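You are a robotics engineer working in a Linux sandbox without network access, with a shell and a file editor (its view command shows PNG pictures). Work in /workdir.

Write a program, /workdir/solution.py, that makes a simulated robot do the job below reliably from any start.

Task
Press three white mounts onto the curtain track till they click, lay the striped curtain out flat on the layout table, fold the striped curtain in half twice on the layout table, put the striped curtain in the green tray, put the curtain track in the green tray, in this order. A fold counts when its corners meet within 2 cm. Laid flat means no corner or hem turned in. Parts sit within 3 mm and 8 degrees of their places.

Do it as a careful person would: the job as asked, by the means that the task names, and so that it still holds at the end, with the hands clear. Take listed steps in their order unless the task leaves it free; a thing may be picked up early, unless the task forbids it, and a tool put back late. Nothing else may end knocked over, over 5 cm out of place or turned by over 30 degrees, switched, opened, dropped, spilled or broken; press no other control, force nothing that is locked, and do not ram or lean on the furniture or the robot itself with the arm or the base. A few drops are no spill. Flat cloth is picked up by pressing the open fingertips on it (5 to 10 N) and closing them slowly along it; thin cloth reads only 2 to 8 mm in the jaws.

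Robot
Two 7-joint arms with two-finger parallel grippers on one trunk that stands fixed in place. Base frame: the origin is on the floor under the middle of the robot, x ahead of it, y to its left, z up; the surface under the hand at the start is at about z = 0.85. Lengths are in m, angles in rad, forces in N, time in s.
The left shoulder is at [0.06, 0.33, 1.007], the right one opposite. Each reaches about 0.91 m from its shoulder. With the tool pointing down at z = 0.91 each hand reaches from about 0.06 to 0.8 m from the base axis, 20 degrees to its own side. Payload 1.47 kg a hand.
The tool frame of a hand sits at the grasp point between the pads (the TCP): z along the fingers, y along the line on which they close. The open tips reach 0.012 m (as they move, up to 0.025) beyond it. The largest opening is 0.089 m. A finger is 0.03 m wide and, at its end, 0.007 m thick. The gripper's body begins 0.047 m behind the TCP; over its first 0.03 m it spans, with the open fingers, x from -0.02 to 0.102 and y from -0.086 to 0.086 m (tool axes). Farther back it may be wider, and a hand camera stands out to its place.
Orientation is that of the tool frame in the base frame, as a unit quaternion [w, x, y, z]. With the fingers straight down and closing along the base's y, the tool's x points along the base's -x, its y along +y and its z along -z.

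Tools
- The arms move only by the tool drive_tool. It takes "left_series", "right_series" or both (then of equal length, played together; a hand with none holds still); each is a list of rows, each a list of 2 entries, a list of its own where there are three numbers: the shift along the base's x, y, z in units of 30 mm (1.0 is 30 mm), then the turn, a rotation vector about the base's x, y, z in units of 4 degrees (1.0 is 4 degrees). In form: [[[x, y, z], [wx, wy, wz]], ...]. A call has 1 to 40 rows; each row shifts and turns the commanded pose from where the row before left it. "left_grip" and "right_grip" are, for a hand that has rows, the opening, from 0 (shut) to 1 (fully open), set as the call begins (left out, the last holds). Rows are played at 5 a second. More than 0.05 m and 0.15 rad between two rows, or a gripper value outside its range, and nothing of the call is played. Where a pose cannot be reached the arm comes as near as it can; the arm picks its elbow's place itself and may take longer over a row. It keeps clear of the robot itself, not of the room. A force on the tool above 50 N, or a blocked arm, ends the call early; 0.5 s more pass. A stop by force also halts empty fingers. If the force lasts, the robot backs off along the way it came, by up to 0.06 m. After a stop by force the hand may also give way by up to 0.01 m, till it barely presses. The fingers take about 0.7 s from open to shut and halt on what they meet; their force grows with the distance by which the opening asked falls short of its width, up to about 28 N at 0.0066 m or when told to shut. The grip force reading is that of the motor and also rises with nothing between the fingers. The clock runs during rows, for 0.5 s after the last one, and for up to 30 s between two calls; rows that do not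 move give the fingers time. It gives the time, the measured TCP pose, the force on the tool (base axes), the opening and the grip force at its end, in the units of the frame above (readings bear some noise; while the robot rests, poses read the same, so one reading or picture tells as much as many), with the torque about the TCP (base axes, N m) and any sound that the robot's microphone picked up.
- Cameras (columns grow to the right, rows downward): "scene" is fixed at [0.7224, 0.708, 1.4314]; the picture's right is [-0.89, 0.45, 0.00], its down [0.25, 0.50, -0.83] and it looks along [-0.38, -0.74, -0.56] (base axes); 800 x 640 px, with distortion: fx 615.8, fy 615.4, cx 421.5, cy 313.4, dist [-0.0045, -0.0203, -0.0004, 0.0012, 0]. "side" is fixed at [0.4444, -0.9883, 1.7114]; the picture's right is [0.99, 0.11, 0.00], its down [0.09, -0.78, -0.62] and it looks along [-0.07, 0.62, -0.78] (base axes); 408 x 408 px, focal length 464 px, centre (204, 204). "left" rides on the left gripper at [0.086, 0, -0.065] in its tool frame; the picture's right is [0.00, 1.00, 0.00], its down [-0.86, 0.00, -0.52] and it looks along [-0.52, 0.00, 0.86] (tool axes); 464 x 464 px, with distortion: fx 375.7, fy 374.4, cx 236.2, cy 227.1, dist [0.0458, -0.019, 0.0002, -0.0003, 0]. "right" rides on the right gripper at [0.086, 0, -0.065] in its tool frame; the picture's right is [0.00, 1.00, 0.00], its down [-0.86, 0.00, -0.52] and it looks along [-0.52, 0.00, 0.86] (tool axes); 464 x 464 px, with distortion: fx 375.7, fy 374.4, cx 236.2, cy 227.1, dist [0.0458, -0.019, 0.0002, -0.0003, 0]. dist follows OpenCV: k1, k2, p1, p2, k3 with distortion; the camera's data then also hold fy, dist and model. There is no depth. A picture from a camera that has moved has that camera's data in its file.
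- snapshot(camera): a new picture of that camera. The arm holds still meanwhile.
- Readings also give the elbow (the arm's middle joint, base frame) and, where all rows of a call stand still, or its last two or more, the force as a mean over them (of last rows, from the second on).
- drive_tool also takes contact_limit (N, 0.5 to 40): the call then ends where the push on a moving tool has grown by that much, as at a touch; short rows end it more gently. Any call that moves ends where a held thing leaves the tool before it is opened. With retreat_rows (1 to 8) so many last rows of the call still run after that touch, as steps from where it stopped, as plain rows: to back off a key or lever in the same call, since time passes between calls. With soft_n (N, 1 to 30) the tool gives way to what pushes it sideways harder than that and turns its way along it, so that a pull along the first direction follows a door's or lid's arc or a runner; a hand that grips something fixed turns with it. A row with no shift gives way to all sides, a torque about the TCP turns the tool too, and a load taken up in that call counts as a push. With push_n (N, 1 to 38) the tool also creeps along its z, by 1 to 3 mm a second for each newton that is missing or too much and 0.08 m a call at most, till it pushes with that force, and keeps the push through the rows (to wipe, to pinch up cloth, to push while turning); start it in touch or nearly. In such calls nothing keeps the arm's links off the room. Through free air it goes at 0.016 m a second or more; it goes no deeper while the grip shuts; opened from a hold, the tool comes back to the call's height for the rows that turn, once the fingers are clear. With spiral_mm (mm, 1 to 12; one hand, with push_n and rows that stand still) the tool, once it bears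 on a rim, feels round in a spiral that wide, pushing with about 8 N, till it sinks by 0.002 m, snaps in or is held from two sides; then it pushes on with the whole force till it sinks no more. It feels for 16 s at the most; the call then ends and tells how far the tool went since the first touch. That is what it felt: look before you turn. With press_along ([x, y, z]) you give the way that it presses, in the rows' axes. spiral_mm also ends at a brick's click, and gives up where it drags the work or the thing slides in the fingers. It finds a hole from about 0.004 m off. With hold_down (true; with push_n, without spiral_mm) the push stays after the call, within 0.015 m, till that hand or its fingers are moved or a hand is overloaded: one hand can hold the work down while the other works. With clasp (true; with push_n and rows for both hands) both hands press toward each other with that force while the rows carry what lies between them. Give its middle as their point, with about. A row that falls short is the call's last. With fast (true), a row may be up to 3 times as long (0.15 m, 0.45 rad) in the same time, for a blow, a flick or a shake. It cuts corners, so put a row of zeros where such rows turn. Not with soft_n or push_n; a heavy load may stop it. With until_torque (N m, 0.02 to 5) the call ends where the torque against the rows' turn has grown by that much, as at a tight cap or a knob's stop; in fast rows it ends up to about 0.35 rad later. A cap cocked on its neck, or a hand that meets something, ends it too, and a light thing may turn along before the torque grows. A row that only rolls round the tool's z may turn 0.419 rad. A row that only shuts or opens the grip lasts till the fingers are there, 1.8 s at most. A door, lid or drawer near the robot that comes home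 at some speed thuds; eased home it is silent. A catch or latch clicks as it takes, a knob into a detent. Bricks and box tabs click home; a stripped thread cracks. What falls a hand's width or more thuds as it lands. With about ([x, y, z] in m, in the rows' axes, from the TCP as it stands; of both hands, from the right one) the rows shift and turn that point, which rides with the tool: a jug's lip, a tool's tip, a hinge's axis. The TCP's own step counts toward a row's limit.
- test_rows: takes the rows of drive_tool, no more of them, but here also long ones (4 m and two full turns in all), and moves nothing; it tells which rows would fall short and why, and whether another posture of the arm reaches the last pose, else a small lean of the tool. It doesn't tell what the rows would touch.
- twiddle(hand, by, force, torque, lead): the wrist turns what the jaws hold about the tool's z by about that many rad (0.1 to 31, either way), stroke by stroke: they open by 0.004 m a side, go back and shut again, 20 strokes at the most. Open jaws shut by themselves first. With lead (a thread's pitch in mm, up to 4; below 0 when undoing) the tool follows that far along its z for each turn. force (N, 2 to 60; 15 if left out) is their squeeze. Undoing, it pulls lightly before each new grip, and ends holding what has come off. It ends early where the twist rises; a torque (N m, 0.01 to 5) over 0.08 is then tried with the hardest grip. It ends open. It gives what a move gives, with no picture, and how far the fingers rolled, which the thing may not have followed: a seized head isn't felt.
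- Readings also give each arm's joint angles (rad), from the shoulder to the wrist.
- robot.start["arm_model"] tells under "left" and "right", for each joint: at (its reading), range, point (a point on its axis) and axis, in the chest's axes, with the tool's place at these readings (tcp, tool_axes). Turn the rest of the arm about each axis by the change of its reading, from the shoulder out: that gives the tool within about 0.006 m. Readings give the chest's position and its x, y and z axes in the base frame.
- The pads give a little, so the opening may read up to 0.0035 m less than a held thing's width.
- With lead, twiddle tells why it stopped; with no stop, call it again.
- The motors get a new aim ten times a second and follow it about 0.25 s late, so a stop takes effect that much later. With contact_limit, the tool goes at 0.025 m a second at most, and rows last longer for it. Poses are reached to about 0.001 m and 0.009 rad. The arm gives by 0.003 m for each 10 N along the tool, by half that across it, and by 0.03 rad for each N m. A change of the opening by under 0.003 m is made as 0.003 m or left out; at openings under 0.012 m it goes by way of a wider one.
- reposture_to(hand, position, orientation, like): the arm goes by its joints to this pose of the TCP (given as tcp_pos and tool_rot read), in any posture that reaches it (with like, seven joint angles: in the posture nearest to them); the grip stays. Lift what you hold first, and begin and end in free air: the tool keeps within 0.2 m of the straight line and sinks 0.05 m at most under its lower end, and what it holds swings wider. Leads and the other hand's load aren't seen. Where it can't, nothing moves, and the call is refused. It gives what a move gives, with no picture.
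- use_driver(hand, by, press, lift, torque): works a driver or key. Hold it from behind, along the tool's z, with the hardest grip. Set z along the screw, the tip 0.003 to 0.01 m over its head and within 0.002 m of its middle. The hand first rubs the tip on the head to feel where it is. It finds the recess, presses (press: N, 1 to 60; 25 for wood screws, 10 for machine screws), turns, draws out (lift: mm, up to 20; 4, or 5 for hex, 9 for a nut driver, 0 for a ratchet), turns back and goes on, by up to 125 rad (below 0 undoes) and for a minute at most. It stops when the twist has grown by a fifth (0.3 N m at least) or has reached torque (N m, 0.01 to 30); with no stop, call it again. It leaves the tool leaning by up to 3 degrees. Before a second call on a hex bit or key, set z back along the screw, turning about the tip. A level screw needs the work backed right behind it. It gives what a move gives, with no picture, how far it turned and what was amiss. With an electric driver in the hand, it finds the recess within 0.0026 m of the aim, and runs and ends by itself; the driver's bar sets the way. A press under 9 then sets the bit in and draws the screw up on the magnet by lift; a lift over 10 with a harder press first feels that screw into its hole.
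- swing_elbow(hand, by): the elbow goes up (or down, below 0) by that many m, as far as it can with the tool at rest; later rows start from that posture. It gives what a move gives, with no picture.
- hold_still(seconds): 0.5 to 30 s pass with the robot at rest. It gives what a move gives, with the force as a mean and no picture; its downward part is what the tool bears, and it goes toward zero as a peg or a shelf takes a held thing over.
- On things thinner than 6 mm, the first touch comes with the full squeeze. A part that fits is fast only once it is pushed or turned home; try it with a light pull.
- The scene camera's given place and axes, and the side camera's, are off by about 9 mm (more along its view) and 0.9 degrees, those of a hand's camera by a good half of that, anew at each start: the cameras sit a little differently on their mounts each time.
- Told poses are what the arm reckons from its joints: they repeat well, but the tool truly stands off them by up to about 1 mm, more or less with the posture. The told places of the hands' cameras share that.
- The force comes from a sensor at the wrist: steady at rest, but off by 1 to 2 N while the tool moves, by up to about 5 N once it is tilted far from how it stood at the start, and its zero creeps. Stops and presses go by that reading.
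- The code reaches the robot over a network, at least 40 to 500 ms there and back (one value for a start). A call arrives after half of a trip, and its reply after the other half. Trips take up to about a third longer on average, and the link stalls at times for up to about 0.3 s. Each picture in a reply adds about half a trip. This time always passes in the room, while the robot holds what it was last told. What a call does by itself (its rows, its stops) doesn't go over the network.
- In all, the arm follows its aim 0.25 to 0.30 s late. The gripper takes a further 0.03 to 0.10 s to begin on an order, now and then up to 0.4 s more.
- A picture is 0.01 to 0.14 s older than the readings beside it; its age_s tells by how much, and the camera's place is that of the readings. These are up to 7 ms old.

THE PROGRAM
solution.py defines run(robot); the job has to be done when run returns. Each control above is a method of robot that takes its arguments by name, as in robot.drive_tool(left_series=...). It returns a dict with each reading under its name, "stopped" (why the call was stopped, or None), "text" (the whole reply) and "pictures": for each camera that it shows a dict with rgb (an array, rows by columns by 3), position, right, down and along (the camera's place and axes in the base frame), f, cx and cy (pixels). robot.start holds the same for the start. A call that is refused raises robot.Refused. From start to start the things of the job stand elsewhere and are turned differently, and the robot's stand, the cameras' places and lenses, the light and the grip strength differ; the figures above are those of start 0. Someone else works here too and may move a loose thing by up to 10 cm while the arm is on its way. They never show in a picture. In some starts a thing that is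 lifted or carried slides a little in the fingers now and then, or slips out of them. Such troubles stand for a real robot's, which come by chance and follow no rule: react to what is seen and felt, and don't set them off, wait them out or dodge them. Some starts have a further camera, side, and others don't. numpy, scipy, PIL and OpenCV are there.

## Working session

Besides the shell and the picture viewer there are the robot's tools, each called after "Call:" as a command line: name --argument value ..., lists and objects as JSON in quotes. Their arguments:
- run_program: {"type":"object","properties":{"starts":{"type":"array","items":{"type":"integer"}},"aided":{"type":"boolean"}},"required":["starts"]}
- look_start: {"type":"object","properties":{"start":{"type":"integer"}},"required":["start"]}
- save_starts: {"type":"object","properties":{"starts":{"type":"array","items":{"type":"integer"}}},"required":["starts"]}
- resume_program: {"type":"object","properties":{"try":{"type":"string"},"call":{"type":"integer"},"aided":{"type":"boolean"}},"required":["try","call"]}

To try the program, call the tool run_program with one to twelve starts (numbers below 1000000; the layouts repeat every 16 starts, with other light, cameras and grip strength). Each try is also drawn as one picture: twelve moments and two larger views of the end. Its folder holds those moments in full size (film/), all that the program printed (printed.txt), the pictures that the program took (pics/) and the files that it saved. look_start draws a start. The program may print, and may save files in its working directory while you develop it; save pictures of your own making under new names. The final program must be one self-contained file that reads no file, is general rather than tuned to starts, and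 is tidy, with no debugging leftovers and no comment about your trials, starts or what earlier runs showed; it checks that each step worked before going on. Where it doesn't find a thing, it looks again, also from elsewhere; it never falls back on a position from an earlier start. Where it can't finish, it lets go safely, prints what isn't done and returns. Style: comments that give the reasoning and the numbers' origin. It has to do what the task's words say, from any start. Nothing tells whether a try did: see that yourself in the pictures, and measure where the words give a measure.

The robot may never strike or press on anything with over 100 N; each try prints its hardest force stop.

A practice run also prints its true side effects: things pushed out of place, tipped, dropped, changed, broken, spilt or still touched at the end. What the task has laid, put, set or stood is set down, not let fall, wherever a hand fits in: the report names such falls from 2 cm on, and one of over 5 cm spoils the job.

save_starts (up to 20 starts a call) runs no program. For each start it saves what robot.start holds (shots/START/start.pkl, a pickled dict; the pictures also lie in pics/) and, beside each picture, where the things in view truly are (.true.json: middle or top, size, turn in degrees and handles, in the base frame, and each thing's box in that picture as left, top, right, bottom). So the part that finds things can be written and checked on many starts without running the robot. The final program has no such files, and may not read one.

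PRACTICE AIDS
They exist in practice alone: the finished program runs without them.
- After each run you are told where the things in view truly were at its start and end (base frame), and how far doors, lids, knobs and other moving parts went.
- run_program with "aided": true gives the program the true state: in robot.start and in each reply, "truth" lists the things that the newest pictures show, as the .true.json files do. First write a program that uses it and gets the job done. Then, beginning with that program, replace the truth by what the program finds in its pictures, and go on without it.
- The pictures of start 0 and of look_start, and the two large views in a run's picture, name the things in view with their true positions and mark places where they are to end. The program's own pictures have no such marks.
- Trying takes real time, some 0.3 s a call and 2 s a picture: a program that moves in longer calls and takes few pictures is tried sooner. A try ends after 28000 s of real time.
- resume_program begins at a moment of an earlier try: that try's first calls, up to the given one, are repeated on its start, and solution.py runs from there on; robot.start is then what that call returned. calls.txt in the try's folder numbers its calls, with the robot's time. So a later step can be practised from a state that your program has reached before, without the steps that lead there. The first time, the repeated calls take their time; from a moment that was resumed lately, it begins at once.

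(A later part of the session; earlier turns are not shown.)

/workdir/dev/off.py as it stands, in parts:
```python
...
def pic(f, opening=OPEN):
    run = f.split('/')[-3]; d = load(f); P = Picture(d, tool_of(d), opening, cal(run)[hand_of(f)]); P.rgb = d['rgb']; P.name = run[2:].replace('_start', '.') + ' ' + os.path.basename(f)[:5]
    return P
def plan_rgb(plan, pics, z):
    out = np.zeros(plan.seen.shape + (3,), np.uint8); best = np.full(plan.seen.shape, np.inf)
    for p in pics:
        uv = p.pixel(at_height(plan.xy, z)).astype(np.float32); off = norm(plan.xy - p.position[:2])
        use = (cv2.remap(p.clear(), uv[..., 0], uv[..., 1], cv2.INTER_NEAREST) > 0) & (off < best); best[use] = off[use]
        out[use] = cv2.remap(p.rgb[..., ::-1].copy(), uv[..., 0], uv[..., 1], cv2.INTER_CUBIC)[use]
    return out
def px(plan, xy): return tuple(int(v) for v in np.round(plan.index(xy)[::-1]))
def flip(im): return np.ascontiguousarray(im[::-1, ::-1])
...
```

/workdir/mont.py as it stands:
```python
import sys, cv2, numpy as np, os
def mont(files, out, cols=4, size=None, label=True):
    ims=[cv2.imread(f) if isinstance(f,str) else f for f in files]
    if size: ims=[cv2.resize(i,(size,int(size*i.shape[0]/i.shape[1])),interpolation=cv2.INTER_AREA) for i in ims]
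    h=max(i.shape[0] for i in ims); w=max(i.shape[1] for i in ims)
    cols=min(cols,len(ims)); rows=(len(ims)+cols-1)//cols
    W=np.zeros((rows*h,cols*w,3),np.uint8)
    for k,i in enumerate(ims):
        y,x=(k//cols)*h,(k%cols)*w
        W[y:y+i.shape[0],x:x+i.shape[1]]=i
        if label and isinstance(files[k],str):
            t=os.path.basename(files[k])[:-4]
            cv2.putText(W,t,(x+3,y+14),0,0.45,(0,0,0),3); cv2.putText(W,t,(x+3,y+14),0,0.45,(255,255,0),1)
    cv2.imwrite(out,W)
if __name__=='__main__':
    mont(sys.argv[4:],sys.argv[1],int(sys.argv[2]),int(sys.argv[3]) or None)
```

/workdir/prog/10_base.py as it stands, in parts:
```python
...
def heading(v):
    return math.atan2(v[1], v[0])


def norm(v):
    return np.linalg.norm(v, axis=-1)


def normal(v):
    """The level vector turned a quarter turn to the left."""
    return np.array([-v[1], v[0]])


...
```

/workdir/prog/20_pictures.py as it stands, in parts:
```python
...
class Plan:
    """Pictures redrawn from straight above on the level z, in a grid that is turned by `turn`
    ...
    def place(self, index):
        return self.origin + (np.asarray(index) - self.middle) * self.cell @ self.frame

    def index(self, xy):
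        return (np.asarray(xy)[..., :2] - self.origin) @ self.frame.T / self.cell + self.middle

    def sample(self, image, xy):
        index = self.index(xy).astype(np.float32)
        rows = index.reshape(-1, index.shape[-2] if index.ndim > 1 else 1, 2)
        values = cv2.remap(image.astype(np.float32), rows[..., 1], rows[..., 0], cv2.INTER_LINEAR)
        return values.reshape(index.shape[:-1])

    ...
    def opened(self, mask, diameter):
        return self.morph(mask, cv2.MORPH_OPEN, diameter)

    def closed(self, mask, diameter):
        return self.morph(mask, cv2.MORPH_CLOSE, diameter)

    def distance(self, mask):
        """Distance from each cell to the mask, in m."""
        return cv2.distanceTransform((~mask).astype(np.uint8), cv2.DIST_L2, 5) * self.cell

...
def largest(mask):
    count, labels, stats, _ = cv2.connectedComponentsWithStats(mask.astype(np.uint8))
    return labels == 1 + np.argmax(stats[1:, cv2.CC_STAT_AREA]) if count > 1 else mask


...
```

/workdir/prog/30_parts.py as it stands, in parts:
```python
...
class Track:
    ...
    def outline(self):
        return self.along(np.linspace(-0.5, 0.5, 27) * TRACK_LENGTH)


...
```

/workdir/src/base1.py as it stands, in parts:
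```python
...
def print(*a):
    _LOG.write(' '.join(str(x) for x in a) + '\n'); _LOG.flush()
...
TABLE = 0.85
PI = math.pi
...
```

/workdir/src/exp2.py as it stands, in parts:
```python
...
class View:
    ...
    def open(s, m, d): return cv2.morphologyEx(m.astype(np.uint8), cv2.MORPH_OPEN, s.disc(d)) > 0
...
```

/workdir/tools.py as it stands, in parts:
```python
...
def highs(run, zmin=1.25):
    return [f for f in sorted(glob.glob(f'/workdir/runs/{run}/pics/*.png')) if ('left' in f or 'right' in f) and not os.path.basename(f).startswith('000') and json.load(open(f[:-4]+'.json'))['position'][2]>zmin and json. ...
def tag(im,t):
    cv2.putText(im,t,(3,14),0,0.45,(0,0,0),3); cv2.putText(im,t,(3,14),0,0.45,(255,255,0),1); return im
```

View /workdir/view/m.png

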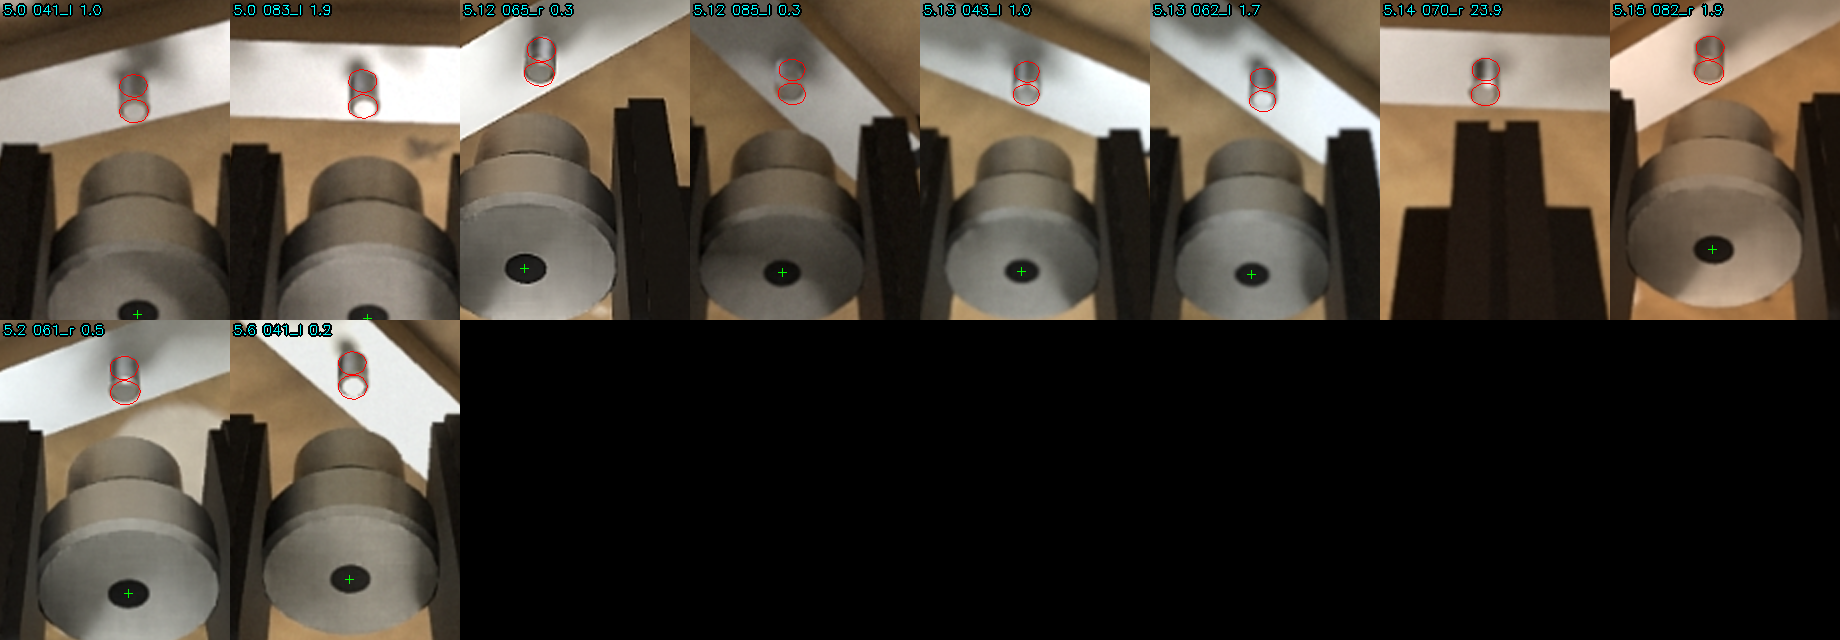

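```bash
cd /workdir && cat > prog/40_cloth.py <<'E'
# ---------------------------------------------------------------------------------- seeing the curtain

def orange(plan):
    """Body and hem of the striped curtain; the red swatch is much less yellow."""
    return plan.opened((plan.red > 0.17) & (plan.yellow > -0.05), 0.003)


def line_through(points):
    middle = points.mean(0)
    direction = np.linalg.svd(points - middle, full_matrices=False)[2][0]
    return middle, direction * np.sign(direction @ (points[-1] - points[0]) + 1e-12)


def crossing(a, b):
    """Where two lines (point, direction) meet."""
    return a[0] + a[1] * ((b[0] - a[0]) @ normal(b[1])) / (a[1] @ normal(b[1]) + 1e-12)


@dataclass
class Corner:
    """A real corner of the curtain, with the directions in which its two edges leave it."""
    xy: np.ndarray
    edges: list
    tape: int = None        # which of the two edges carries the tape


class Cloth:
    """The striped curtain from above: orange with cream stripes, a white tape along one edge
    and a dark hem along the other three. An edge that shows neither is a fold."""

    def __init__(self, pictures, near, table):
        self.plan = plan = Plan(pictures, TABLE + 0.002, 0.001, near, (0.42, 0.5))
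        # Closing by 20 mm bridges the cream stripes, by 45 mm the tape as well.
        core = largest(plan.closed(orange(plan), 0.02))
        self.found = core.sum() * plan.cell ** 2 > 0.004
        if not self.found:
            return
        enclosed = plan.closed(orange(plan) & (plan.distance(core) < 0.035), 0.045)
        white = (plan.pale > 0.72) & (plan.grey > 0) & (plan.light > -0.6) \
            & (plan.distance(core) < 0.035) & (enclosed | ~table.marked(plan.xy))
        self.tape = plan.opened(plan.closed(white, 0.003), 0.011)
        # The hem is as red as the body but far less yellow, also in shadow.
        self.hem = plan.opened((plan.red > 0.2) & (plan.yellow < 0.68 * plan.red), 0.005)
        # A 3 mm strip of the body shows outside the tape.
        rim = (plan.distance(self.tape) < 0.006) & (plan.red > 0.08)
        body = largest(plan.closed(core | self.tape | rim, 0.016))
        border = max(cv2.findContours(body.astype(np.uint8), cv2.RETR_EXTERNAL,
                                      cv2.CHAIN_APPROX_NONE)[0], key=len)
        self.body = cv2.fillPoly(np.zeros(body.shape, np.uint8), [border], 1) > 0
        self.tape &= self.body
        self.hem &= self.body
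        self.centre = plan.xy[self.body].mean(0)
        self.whole = plan.distance(~plan.seen)[self.body].min() > 0.003
        # The outline in steps of 1 mm, running anticlockwise.
        points = plan.place(border[:, 0, ::-1])
        if cv2.contourArea(points.astype(np.float32), oriented=True) < 0:
            points = points[::-1]
        run = np.cumsum(norm(points - np.roll(points, 1, 0)))
        self.outline = np.stack([np.interp(np.arange(0, run[-1], 0.001), run, c) for c in points.T], -1)

    def stretch(self, start, first, last):
        """Outline points from `first` to `last` mm on from the point numbered `start`."""
        return self.outline[(start + np.linspace(first, last, abs(last - first) + 1).astype(int))
                            % len(self.outline)]

    def share(self, mask, points):
        return self.plan.sample(mask, points).mean()

    def corners(self):
        """The curtain's real corners on the outline: about square, with hem or tape on both edges."""
        ahead, behind = (np.roll(self.outline, n, 0) - self.outline for n in (-30, 30))
        angle = np.arctan2(ahead[:, 0] * behind[:, 1] - ahead[:, 1] * behind[:, 0],
                           (ahead * behind).sum(1)) % (2 * PI)
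        sharpest = np.min([np.roll(angle, n) for n in range(-20, 21)], 0)
        found = []
        for i in np.flatnonzero((angle == sharpest) & (angle < 2.1) & (angle > 1.0)):
            lines = [line_through(self.stretch(i, 6 * way, 42 * way)) for way in (1, -1)]
            xy, edges = crossing(*lines), [line[1] for line in lines]
            if norm(xy - self.outline[i]) > 0.012 or abs(edges[0] @ edges[1]) > 0.45:
                continue
            # Hem and tape are about 20 mm wide: look 9 and 13 mm inside the outline.
            inside = lambda way, first, last, depth: self.stretch(i, first * way, last * way) \
                + depth * way * normal(edges[way < 0])
            hem = [self.share(self.hem, inside(way, 32, 60, 0.009)) > 0.6 for way in (1, -1)]
            tape = [self.share(self.tape, inside(way, 10, 50, 0.013)) > 0.7 for way in (1, -1)]
            if all(hem) and self.share(self.hem, xy + 0.01 * sum(edges)) > 0.5:
                found.append(Corner(xy, edges))
            found += [Corner(xy, edges, k) for k in (0, 1) if tape[k] and hem[1 - k]]
        return found

    def tape_ends(self):
        """Points on the visible tape 15 mm from its two ends, the right one first."""
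        points = self.plan.xy[self.tape]
        if len(points) < 200:
            return None
        middle, direction = line_through(points)
        along = (points - middle) @ direction * np.sign(direction[1] + 1e-9)
        ends = [points[abs(along - limit) < 0.03] for limit in (along.min(), along.max())]
        return [end[norm(end - np.median(end, axis=0)).argmin()] for end in ends]

    def quadrangle(self):
        """The corners, anticlockwise, of four straight sides fitted to the outline, and the
        outline's largest distance from those sides."""
        box = cv2.boxPoints(cv2.minAreaRect(self.outline.astype(np.float32))).astype(float)
        box = box[np.argsort([heading(c - box.mean(0)) for c in box])]
        for _ in range(2):
            sides = [(a, (b - a) / norm(b - a)) for a, b in zip(box, np.roll(box, -1, 0))]
            off = np.array([abs((self.outline - a) @ normal(d)) for a, d in sides])
            own = [self.outline[off.argmin(0) == k] for k in range(4)]
            if min(map(len, own)) < 20:
                return box, np.inf
            lines = [line_through(points) for points in own]
            box = np.array([crossing(lines[k - 1], lines[k]) for k in range(4)])
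        return box, off.min(0).max()

    def edging(self, a, b):
        """How much of the worst 5 cm of the side from a to b (anticlockwise) shows hem or tape."""
        along = np.arange(0.01, norm(b - a) - 0.01, 0.002)[:, None] * (b - a) / norm(b - a) + a
        inward = normal(b - a) / norm(b - a)
        shows = np.max([self.plan.sample(self.hem | self.tape, along + depth * inward)
                        for depth in (0.008, 0.014)], 0)
        return np.convolve(shows, np.ones(25) / 25, 'valid').min() if len(shows) > 25 else 0

    def flaw(self):
        """How far, in m, the curtain is from a flat rectangle of its size; infinite if an edge
        or corner is turned in."""
        box, ragged = self.quadrangle()
        following = np.roll(box, -1, 0)
        if not self.whole or ragged > 0.03 or len(self.corners()) < 4 \
                or min(self.edging(a, b) for a, b in zip(box, following)) < 0.7:
            return np.inf
        sides = norm(following - box)
        size = np.roll([CLOTH_LONG, CLOTH_SHORT] * 2, int(sides[1] > sides[0]))
        skew = abs(norm(box[0] - box[2]) - norm(box[1] - box[3])) / 2
        return max(abs(sides - size).max(), skew, ragged)


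class Table:
    """What lies on the table that is no part of the job, from a view of all of it."""

    def __init__(self, pictures, parts=()):
        self.plan = plan = Plan(pictures, TABLE, 0.002, (0.5, 0), (0.42, 0.8))
        curtain = plan.distance(largest(plan.closed(orange(plan), 0.02)))
        other = plan.seen & ~plan.wood & (curtain > 0.035)
        # The paint spots are flat and at most 5 cm across, so they are in nobody's way.
        things = plan.opened(other & (plan.grey < 0.1), 0.012) | plan.opened(other, 0.06)
        self.marks = plan.distance(plan.seen & (plan.pale > 0.4) & (curtain > 0.035)) < 0.004
        self.clearance = plan.distance(things)
        self.to_curtain = curtain
        wood = plan.xy[plan.opened(plan.wood, 0.02) & (abs(plan.xy[..., 1]) < 0.3)]
        self.edge = np.percentile(wood[:, 0], 0.5)      # x of the table's near edge

    def marked(self, xy):
        return self.plan.sample(self.marks, xy) > 0.5

    def room(self, xy):
        """The least distance of these points from other things and from the table's edge."""
        return min(self.plan.sample(self.clearance, xy).min(), np.min(xy[..., 0]) - self.edge)


E
cd dev; cat > t6.py <<'E'
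from off import *
def draw(c, p, half=(0.26, 0.3)):
    if not c.found: return np.zeros((260, 300, 3), np.uint8)
    plan = c.plan; im = plan_rgb(plan, p, 0.852)
    for m, col in ((c.body, (0, 255, 0)), (c.tape, (255, 0, 0)), (c.hem, (255, 0, 255))): cv2.drawContours(im, cv2.findContours(m.astype(np.uint8), cv2.RETR_LIST, 1)[0], -1, col, 1)
    for k in c.corners():
        cv2.circle(im, px(plan, k.xy), 9, (0, 255, 255) if k.tape is None else (255, 255, 0), 3)
        for e in k.edges: cv2.line(im, px(plan, k.xy), px(plan, k.xy + 0.05 * e), (0, 0, 0), 2)
    for e in c.tape_ends() or []: cv2.circle(im, px(plan, e), 4, (0, 0, 255), -1)
    o = cv2.getRectSubPix(im, (int(half[1] * 2000), int(half[0] * 2000)), tuple(float(v) for v in px(plan, c.centre)))
    return tag(cv2.resize(flip(o), None, fx=0.53, fy=0.53, interpolation=cv2.INTER_AREA), p[0].name + ' flaw %.0f rag %.0f' % (c.flaw() * 1000, c.quadrangle()[1] * 1000))
if __name__ == '__main__':
    ims = []
    for n in sys.argv[1:]:
        run = f'005_start{n}'; H = highs(run); table = Table([pic(f) for f in H[:2]]); print(n, table.edge)
        for f in H[2:8]:
            p = pic(f); t = time.time(); c = Cloth([p], p.position, table); ims.append(draw(c, [p]))
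    print(time.time() - t); mont(ims, '/workdir/view/m.png', 6)
E
python3 t6.py 13 2 6 8 11 15
```

```text
13 0.21399999999999997
2 0.21399999999999997
6 0.20800000000000002
8 0.20800000000000002
11 0.252
15 0.20800000000000002
0.2944614887237549
```

View /workdir/view/m.png

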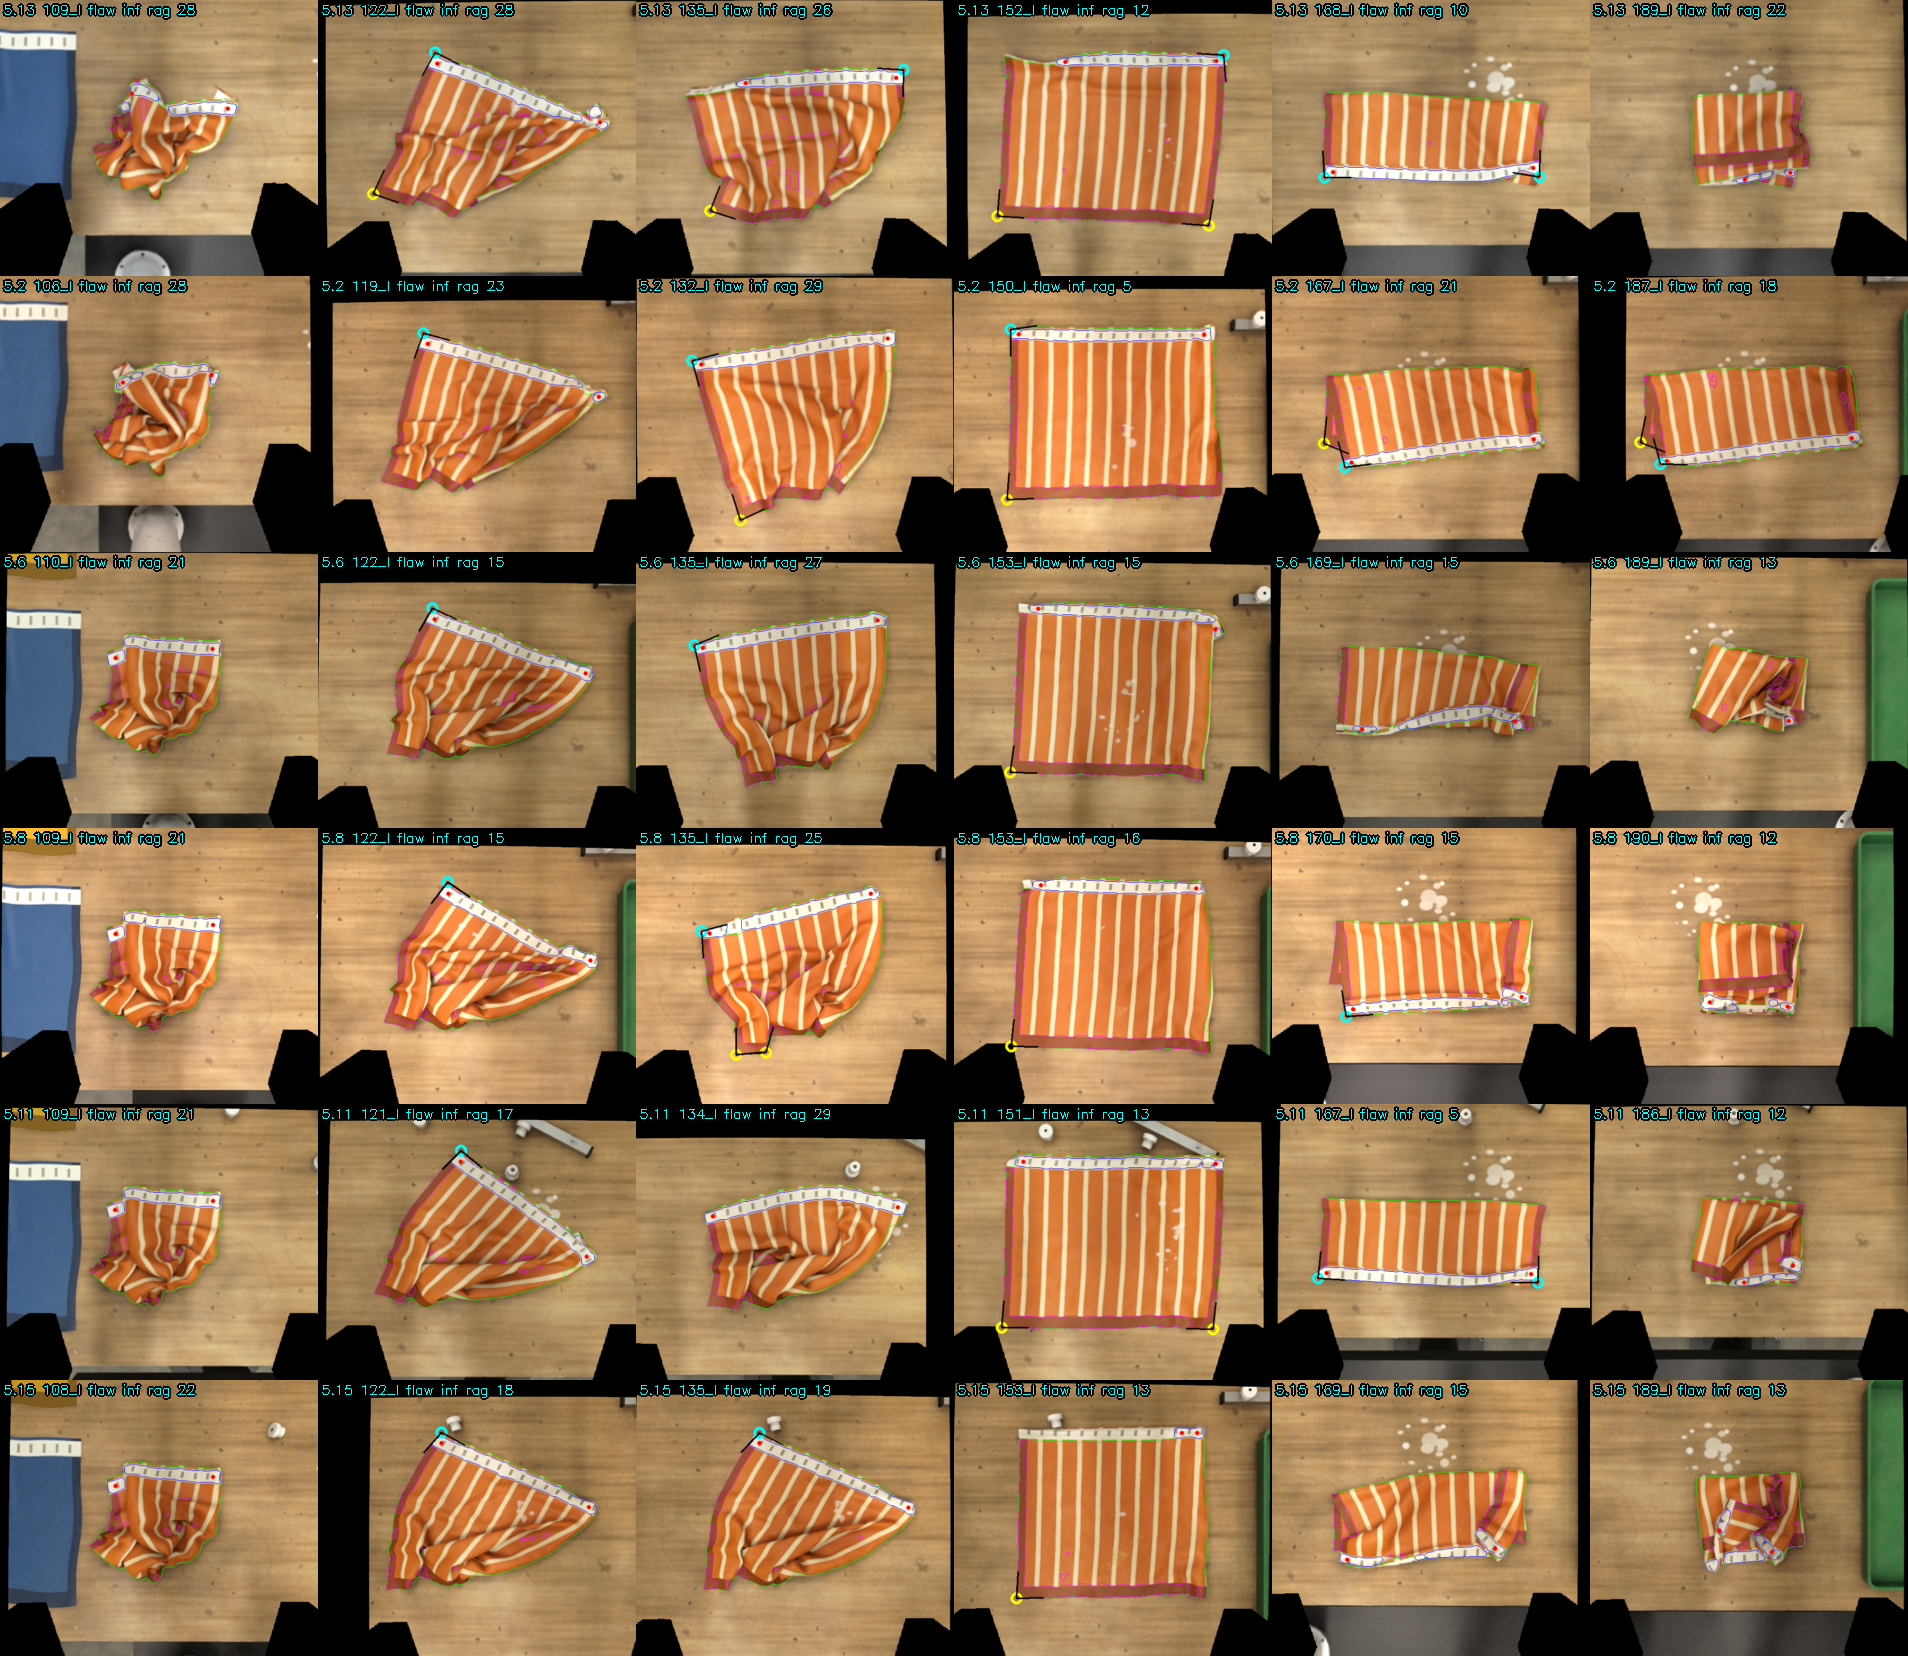

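```bash
cd /workdir/dev; sed -i 's/white = (plan.pale > 0.72)/white = (plan.pale > 0.5)/; s/plan.closed(white, 0.003), 0.011)/plan.closed(white, 0.003), 0.014)/' ../prog/40_cloth.py; cat > t7.py <<'E'
from off import *
ims = []
for n, k, xy in ((2, 3, (.301,.203)), (6, 3, (.316,.169)), (8, 3, (.367,.199)), (11, 3, (.406,.207)), (15, 3, (.335,.27)), (15, 5, (.62,.2)), (6, 5, (.634,.175)), (11, 5, (.681,.173)), (11, 5, (.684,-.2)), (2, 5, (.634,-.174)), (2, 5, (.321,-.209)), (13, 6, (.35,-.14))):
    run = f'005_start{n}'; H = highs(run); table = Table([pic(f) for f in H[:2]]); p = pic(H[k]); c = Cloth([p], p.position, table); plan = c.plan
    cut = lambda im: cv2.resize(cv2.getRectSubPix(im, (110, 110), tuple(float(v) for v in px(plan, xy))), None, fx=2.8, fy=2.8, interpolation=cv2.INTER_CUBIC)
    im = cut(plan_rgb(plan, [p], 0.852))
    for m, col in ((c.body, (0, 255, 0)), (c.tape, (255, 0, 0)), (c.hem, (255, 0, 255))): cv2.drawContours(im, cv2.findContours((cut(m.astype(np.uint8) * 255) > 127).astype(np.uint8), cv2.RETR_LIST, 1)[0], -1, col, 1)
    ims.append(tag(flip(im), p.name + ' ' + str([(k.tape) for k in c.corners() if norm(k.xy - xy) < 0.04])))
mont(ims, '/workdir/view/m.png', 6)
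E
python3 t7.py
```

```text
(no output)
```

View /workdir/view/m.png

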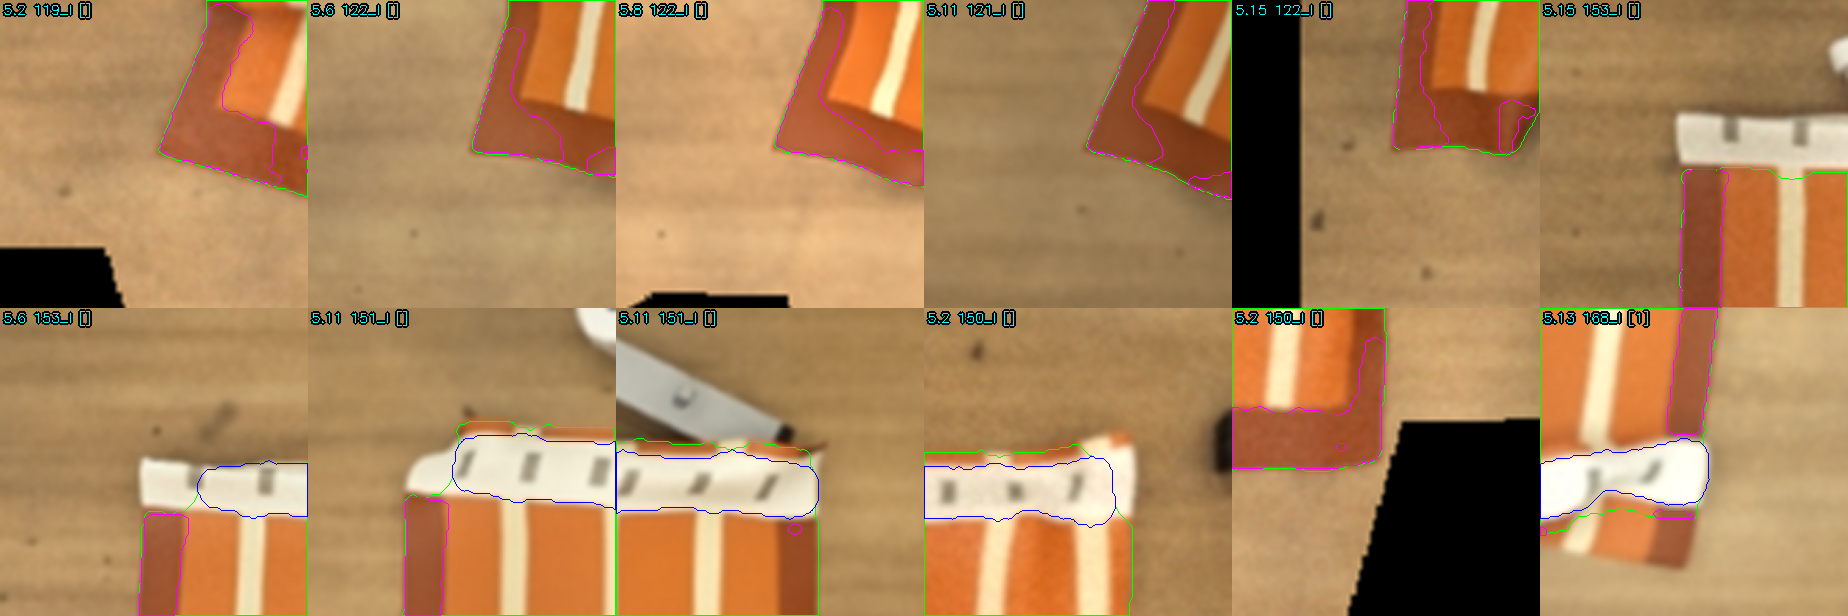

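```bash
cd /workdir/dev; cat > t8.py <<'E'
from off import *
ims = []
for n, k in ((2, 3), (6, 3), (11, 5), (15, 3), (13, 5), (8, 7), (12, 5), (14, 3)):
    run = f'005_start{n}'; p = pic(highs(run)[k]); R = np.exp(p.red + 0.17); B = np.exp(-p.yellow - 0.27); hue = (1 - B) / np.maximum(R - B, 1e-3)
    m = cv2.erode(((p.red > 0.17) & (p.yellow > -0.05)).astype(np.uint8), np.ones((3, 3))) > 0
    im = cv2.applyColorMap(np.clip((hue - 0.2) / 0.3 * 255, 0, 255).astype(np.uint8), cv2.COLORMAP_TURBO); im[p.red < 0.17] = 128
    ims.append(tag(im[:340], p.name)); print(n, np.histogram(hue[m], np.arange(0.2, 0.5, 0.02))[0], np.median(hue[m]).round(3))
mont(ims, '/workdir/view/m.png', 4)
E
python3 t8.py
```

```text
2 [   0    0    3   61  404 1048 1380 2372 5232 7051 5462 1227   61    0] 0.385
6 [   0    0    0    2  110  726 1594 2502 4325 5856 5108 1692  689    6] 0.388
11 [    0     0     0     0   217  4028  2698  1382  1442 10290 19694  8554
   424     3] 0.404
15 [   2    0    9   55  266  848 1348 2241 3523 6908 6652 1796   64    0] 0.392
13 [    0     0     0    23  1721  3195  2155  1058  9086 16176  9485  1027
    25     0] 0.384
8 [   0    0    0  536 1094  916  920 1005 2825 1590  874  711  330    0] 0.367
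12 [   0    1   29  186  555 1677 1290 1112 2546 5211 4961  988   31    0] 0.388
14 [   0    0    0    6   56  526 1014 1622 1769 3979 7542 4240 1204    0] 0.406
```

View /workdir/view/m.png

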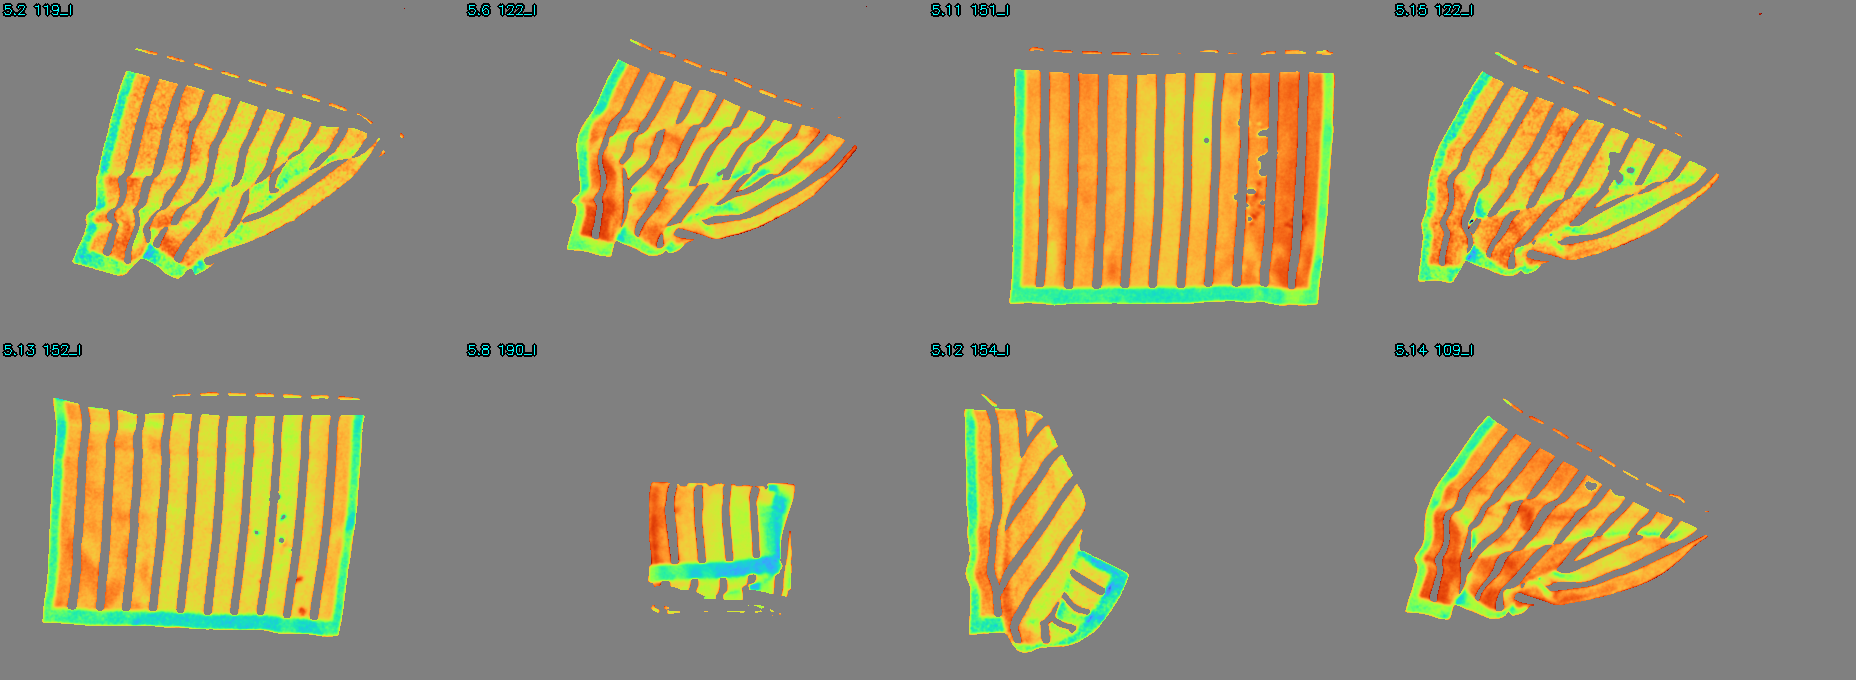

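```bash
cd /workdir && python3 - <<'E'
s=open('prog/40_cloth.py').read()
a=s.index("        enclosed = plan.closed("); b=s.index("        border = max(cv2.findContours")
s=s[:a]+'''        close_by = plan.distance(core) < 0.035
        coloured = orange(plan) & close_by
        white = (plan.pale > 0.5) & (plan.grey > 0) & (plan.light > -0.6) & close_by \\
            & (plan.closed(coloured, 0.045) | ~table.marked(plan.xy))
        self.tape = plan.opened(plan.closed(white, 0.003), 0.014)   # too wide for a stripe
        # The hem's hue, (G - B) / (R - B), is 0.09 under the body's and its light 0.35 under.
        red, blue = np.exp(plan.red + 0.17), np.exp(-plan.yellow - 0.27)
        hue = (1 - blue) / np.maximum(red - blue, 1e-3)
        hue, light = (image - np.percentile(image[coloured], 55) for image in (hue, plan.light))
        self.hem = plan.opened(coloured & (hue < -0.01) & (hue / 0.09 + light / 0.35 < -1), 0.005)
        # A 3 mm strip of the body shows outside the tape, whose corners the opening has rounded.
        fringe = (plan.distance(self.tape) < 0.006) & (white | (plan.red > 0.08))
        body = largest(plan.closed(core | coloured | self.tape | fringe, 0.016))
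'''+s[b:]
s=s.replace("self.stretch(i, 6 * way, 42 * way)","self.stretch(i, 5 * way, 36 * way)")
s=s.replace("inside(way, 32, 60, 0.009)","inside(way, 28, 48, 0.007)").replace("inside(way, 10, 50, 0.013)","inside(way, 10, 48, 0.013)").replace("# Hem and tape are about 20 mm wide: look 9 and 13 mm inside the outline.","# Look at the middle of the hem (14 mm wide or more) and of the tape (3 to 25 mm in).")
s=s.replace("for depth in (0.008, 0.014)","for depth in (0.007, 0.013)")
open('prog/40_cloth.py','w').write(s)
E
cd dev; sed -i 's/print(n, table.edge)/table.marks \&= norm(table.plan.xy - [truth(int(n))[[t["name"] for t in truth(int(n))].index("layout table")]["top"][:2]]) < 0.1/; s/for f in H\[2:8\]/for f in H[3:7]/; s/mont(ims, .\/workdir\/view\/m.png., 6)/mont(ims, "\/workdir\/view\/m.png", 4)/' t6.py; python3 t6.py 2 6 11 15 12
```

```text
0.27286791801452637
```

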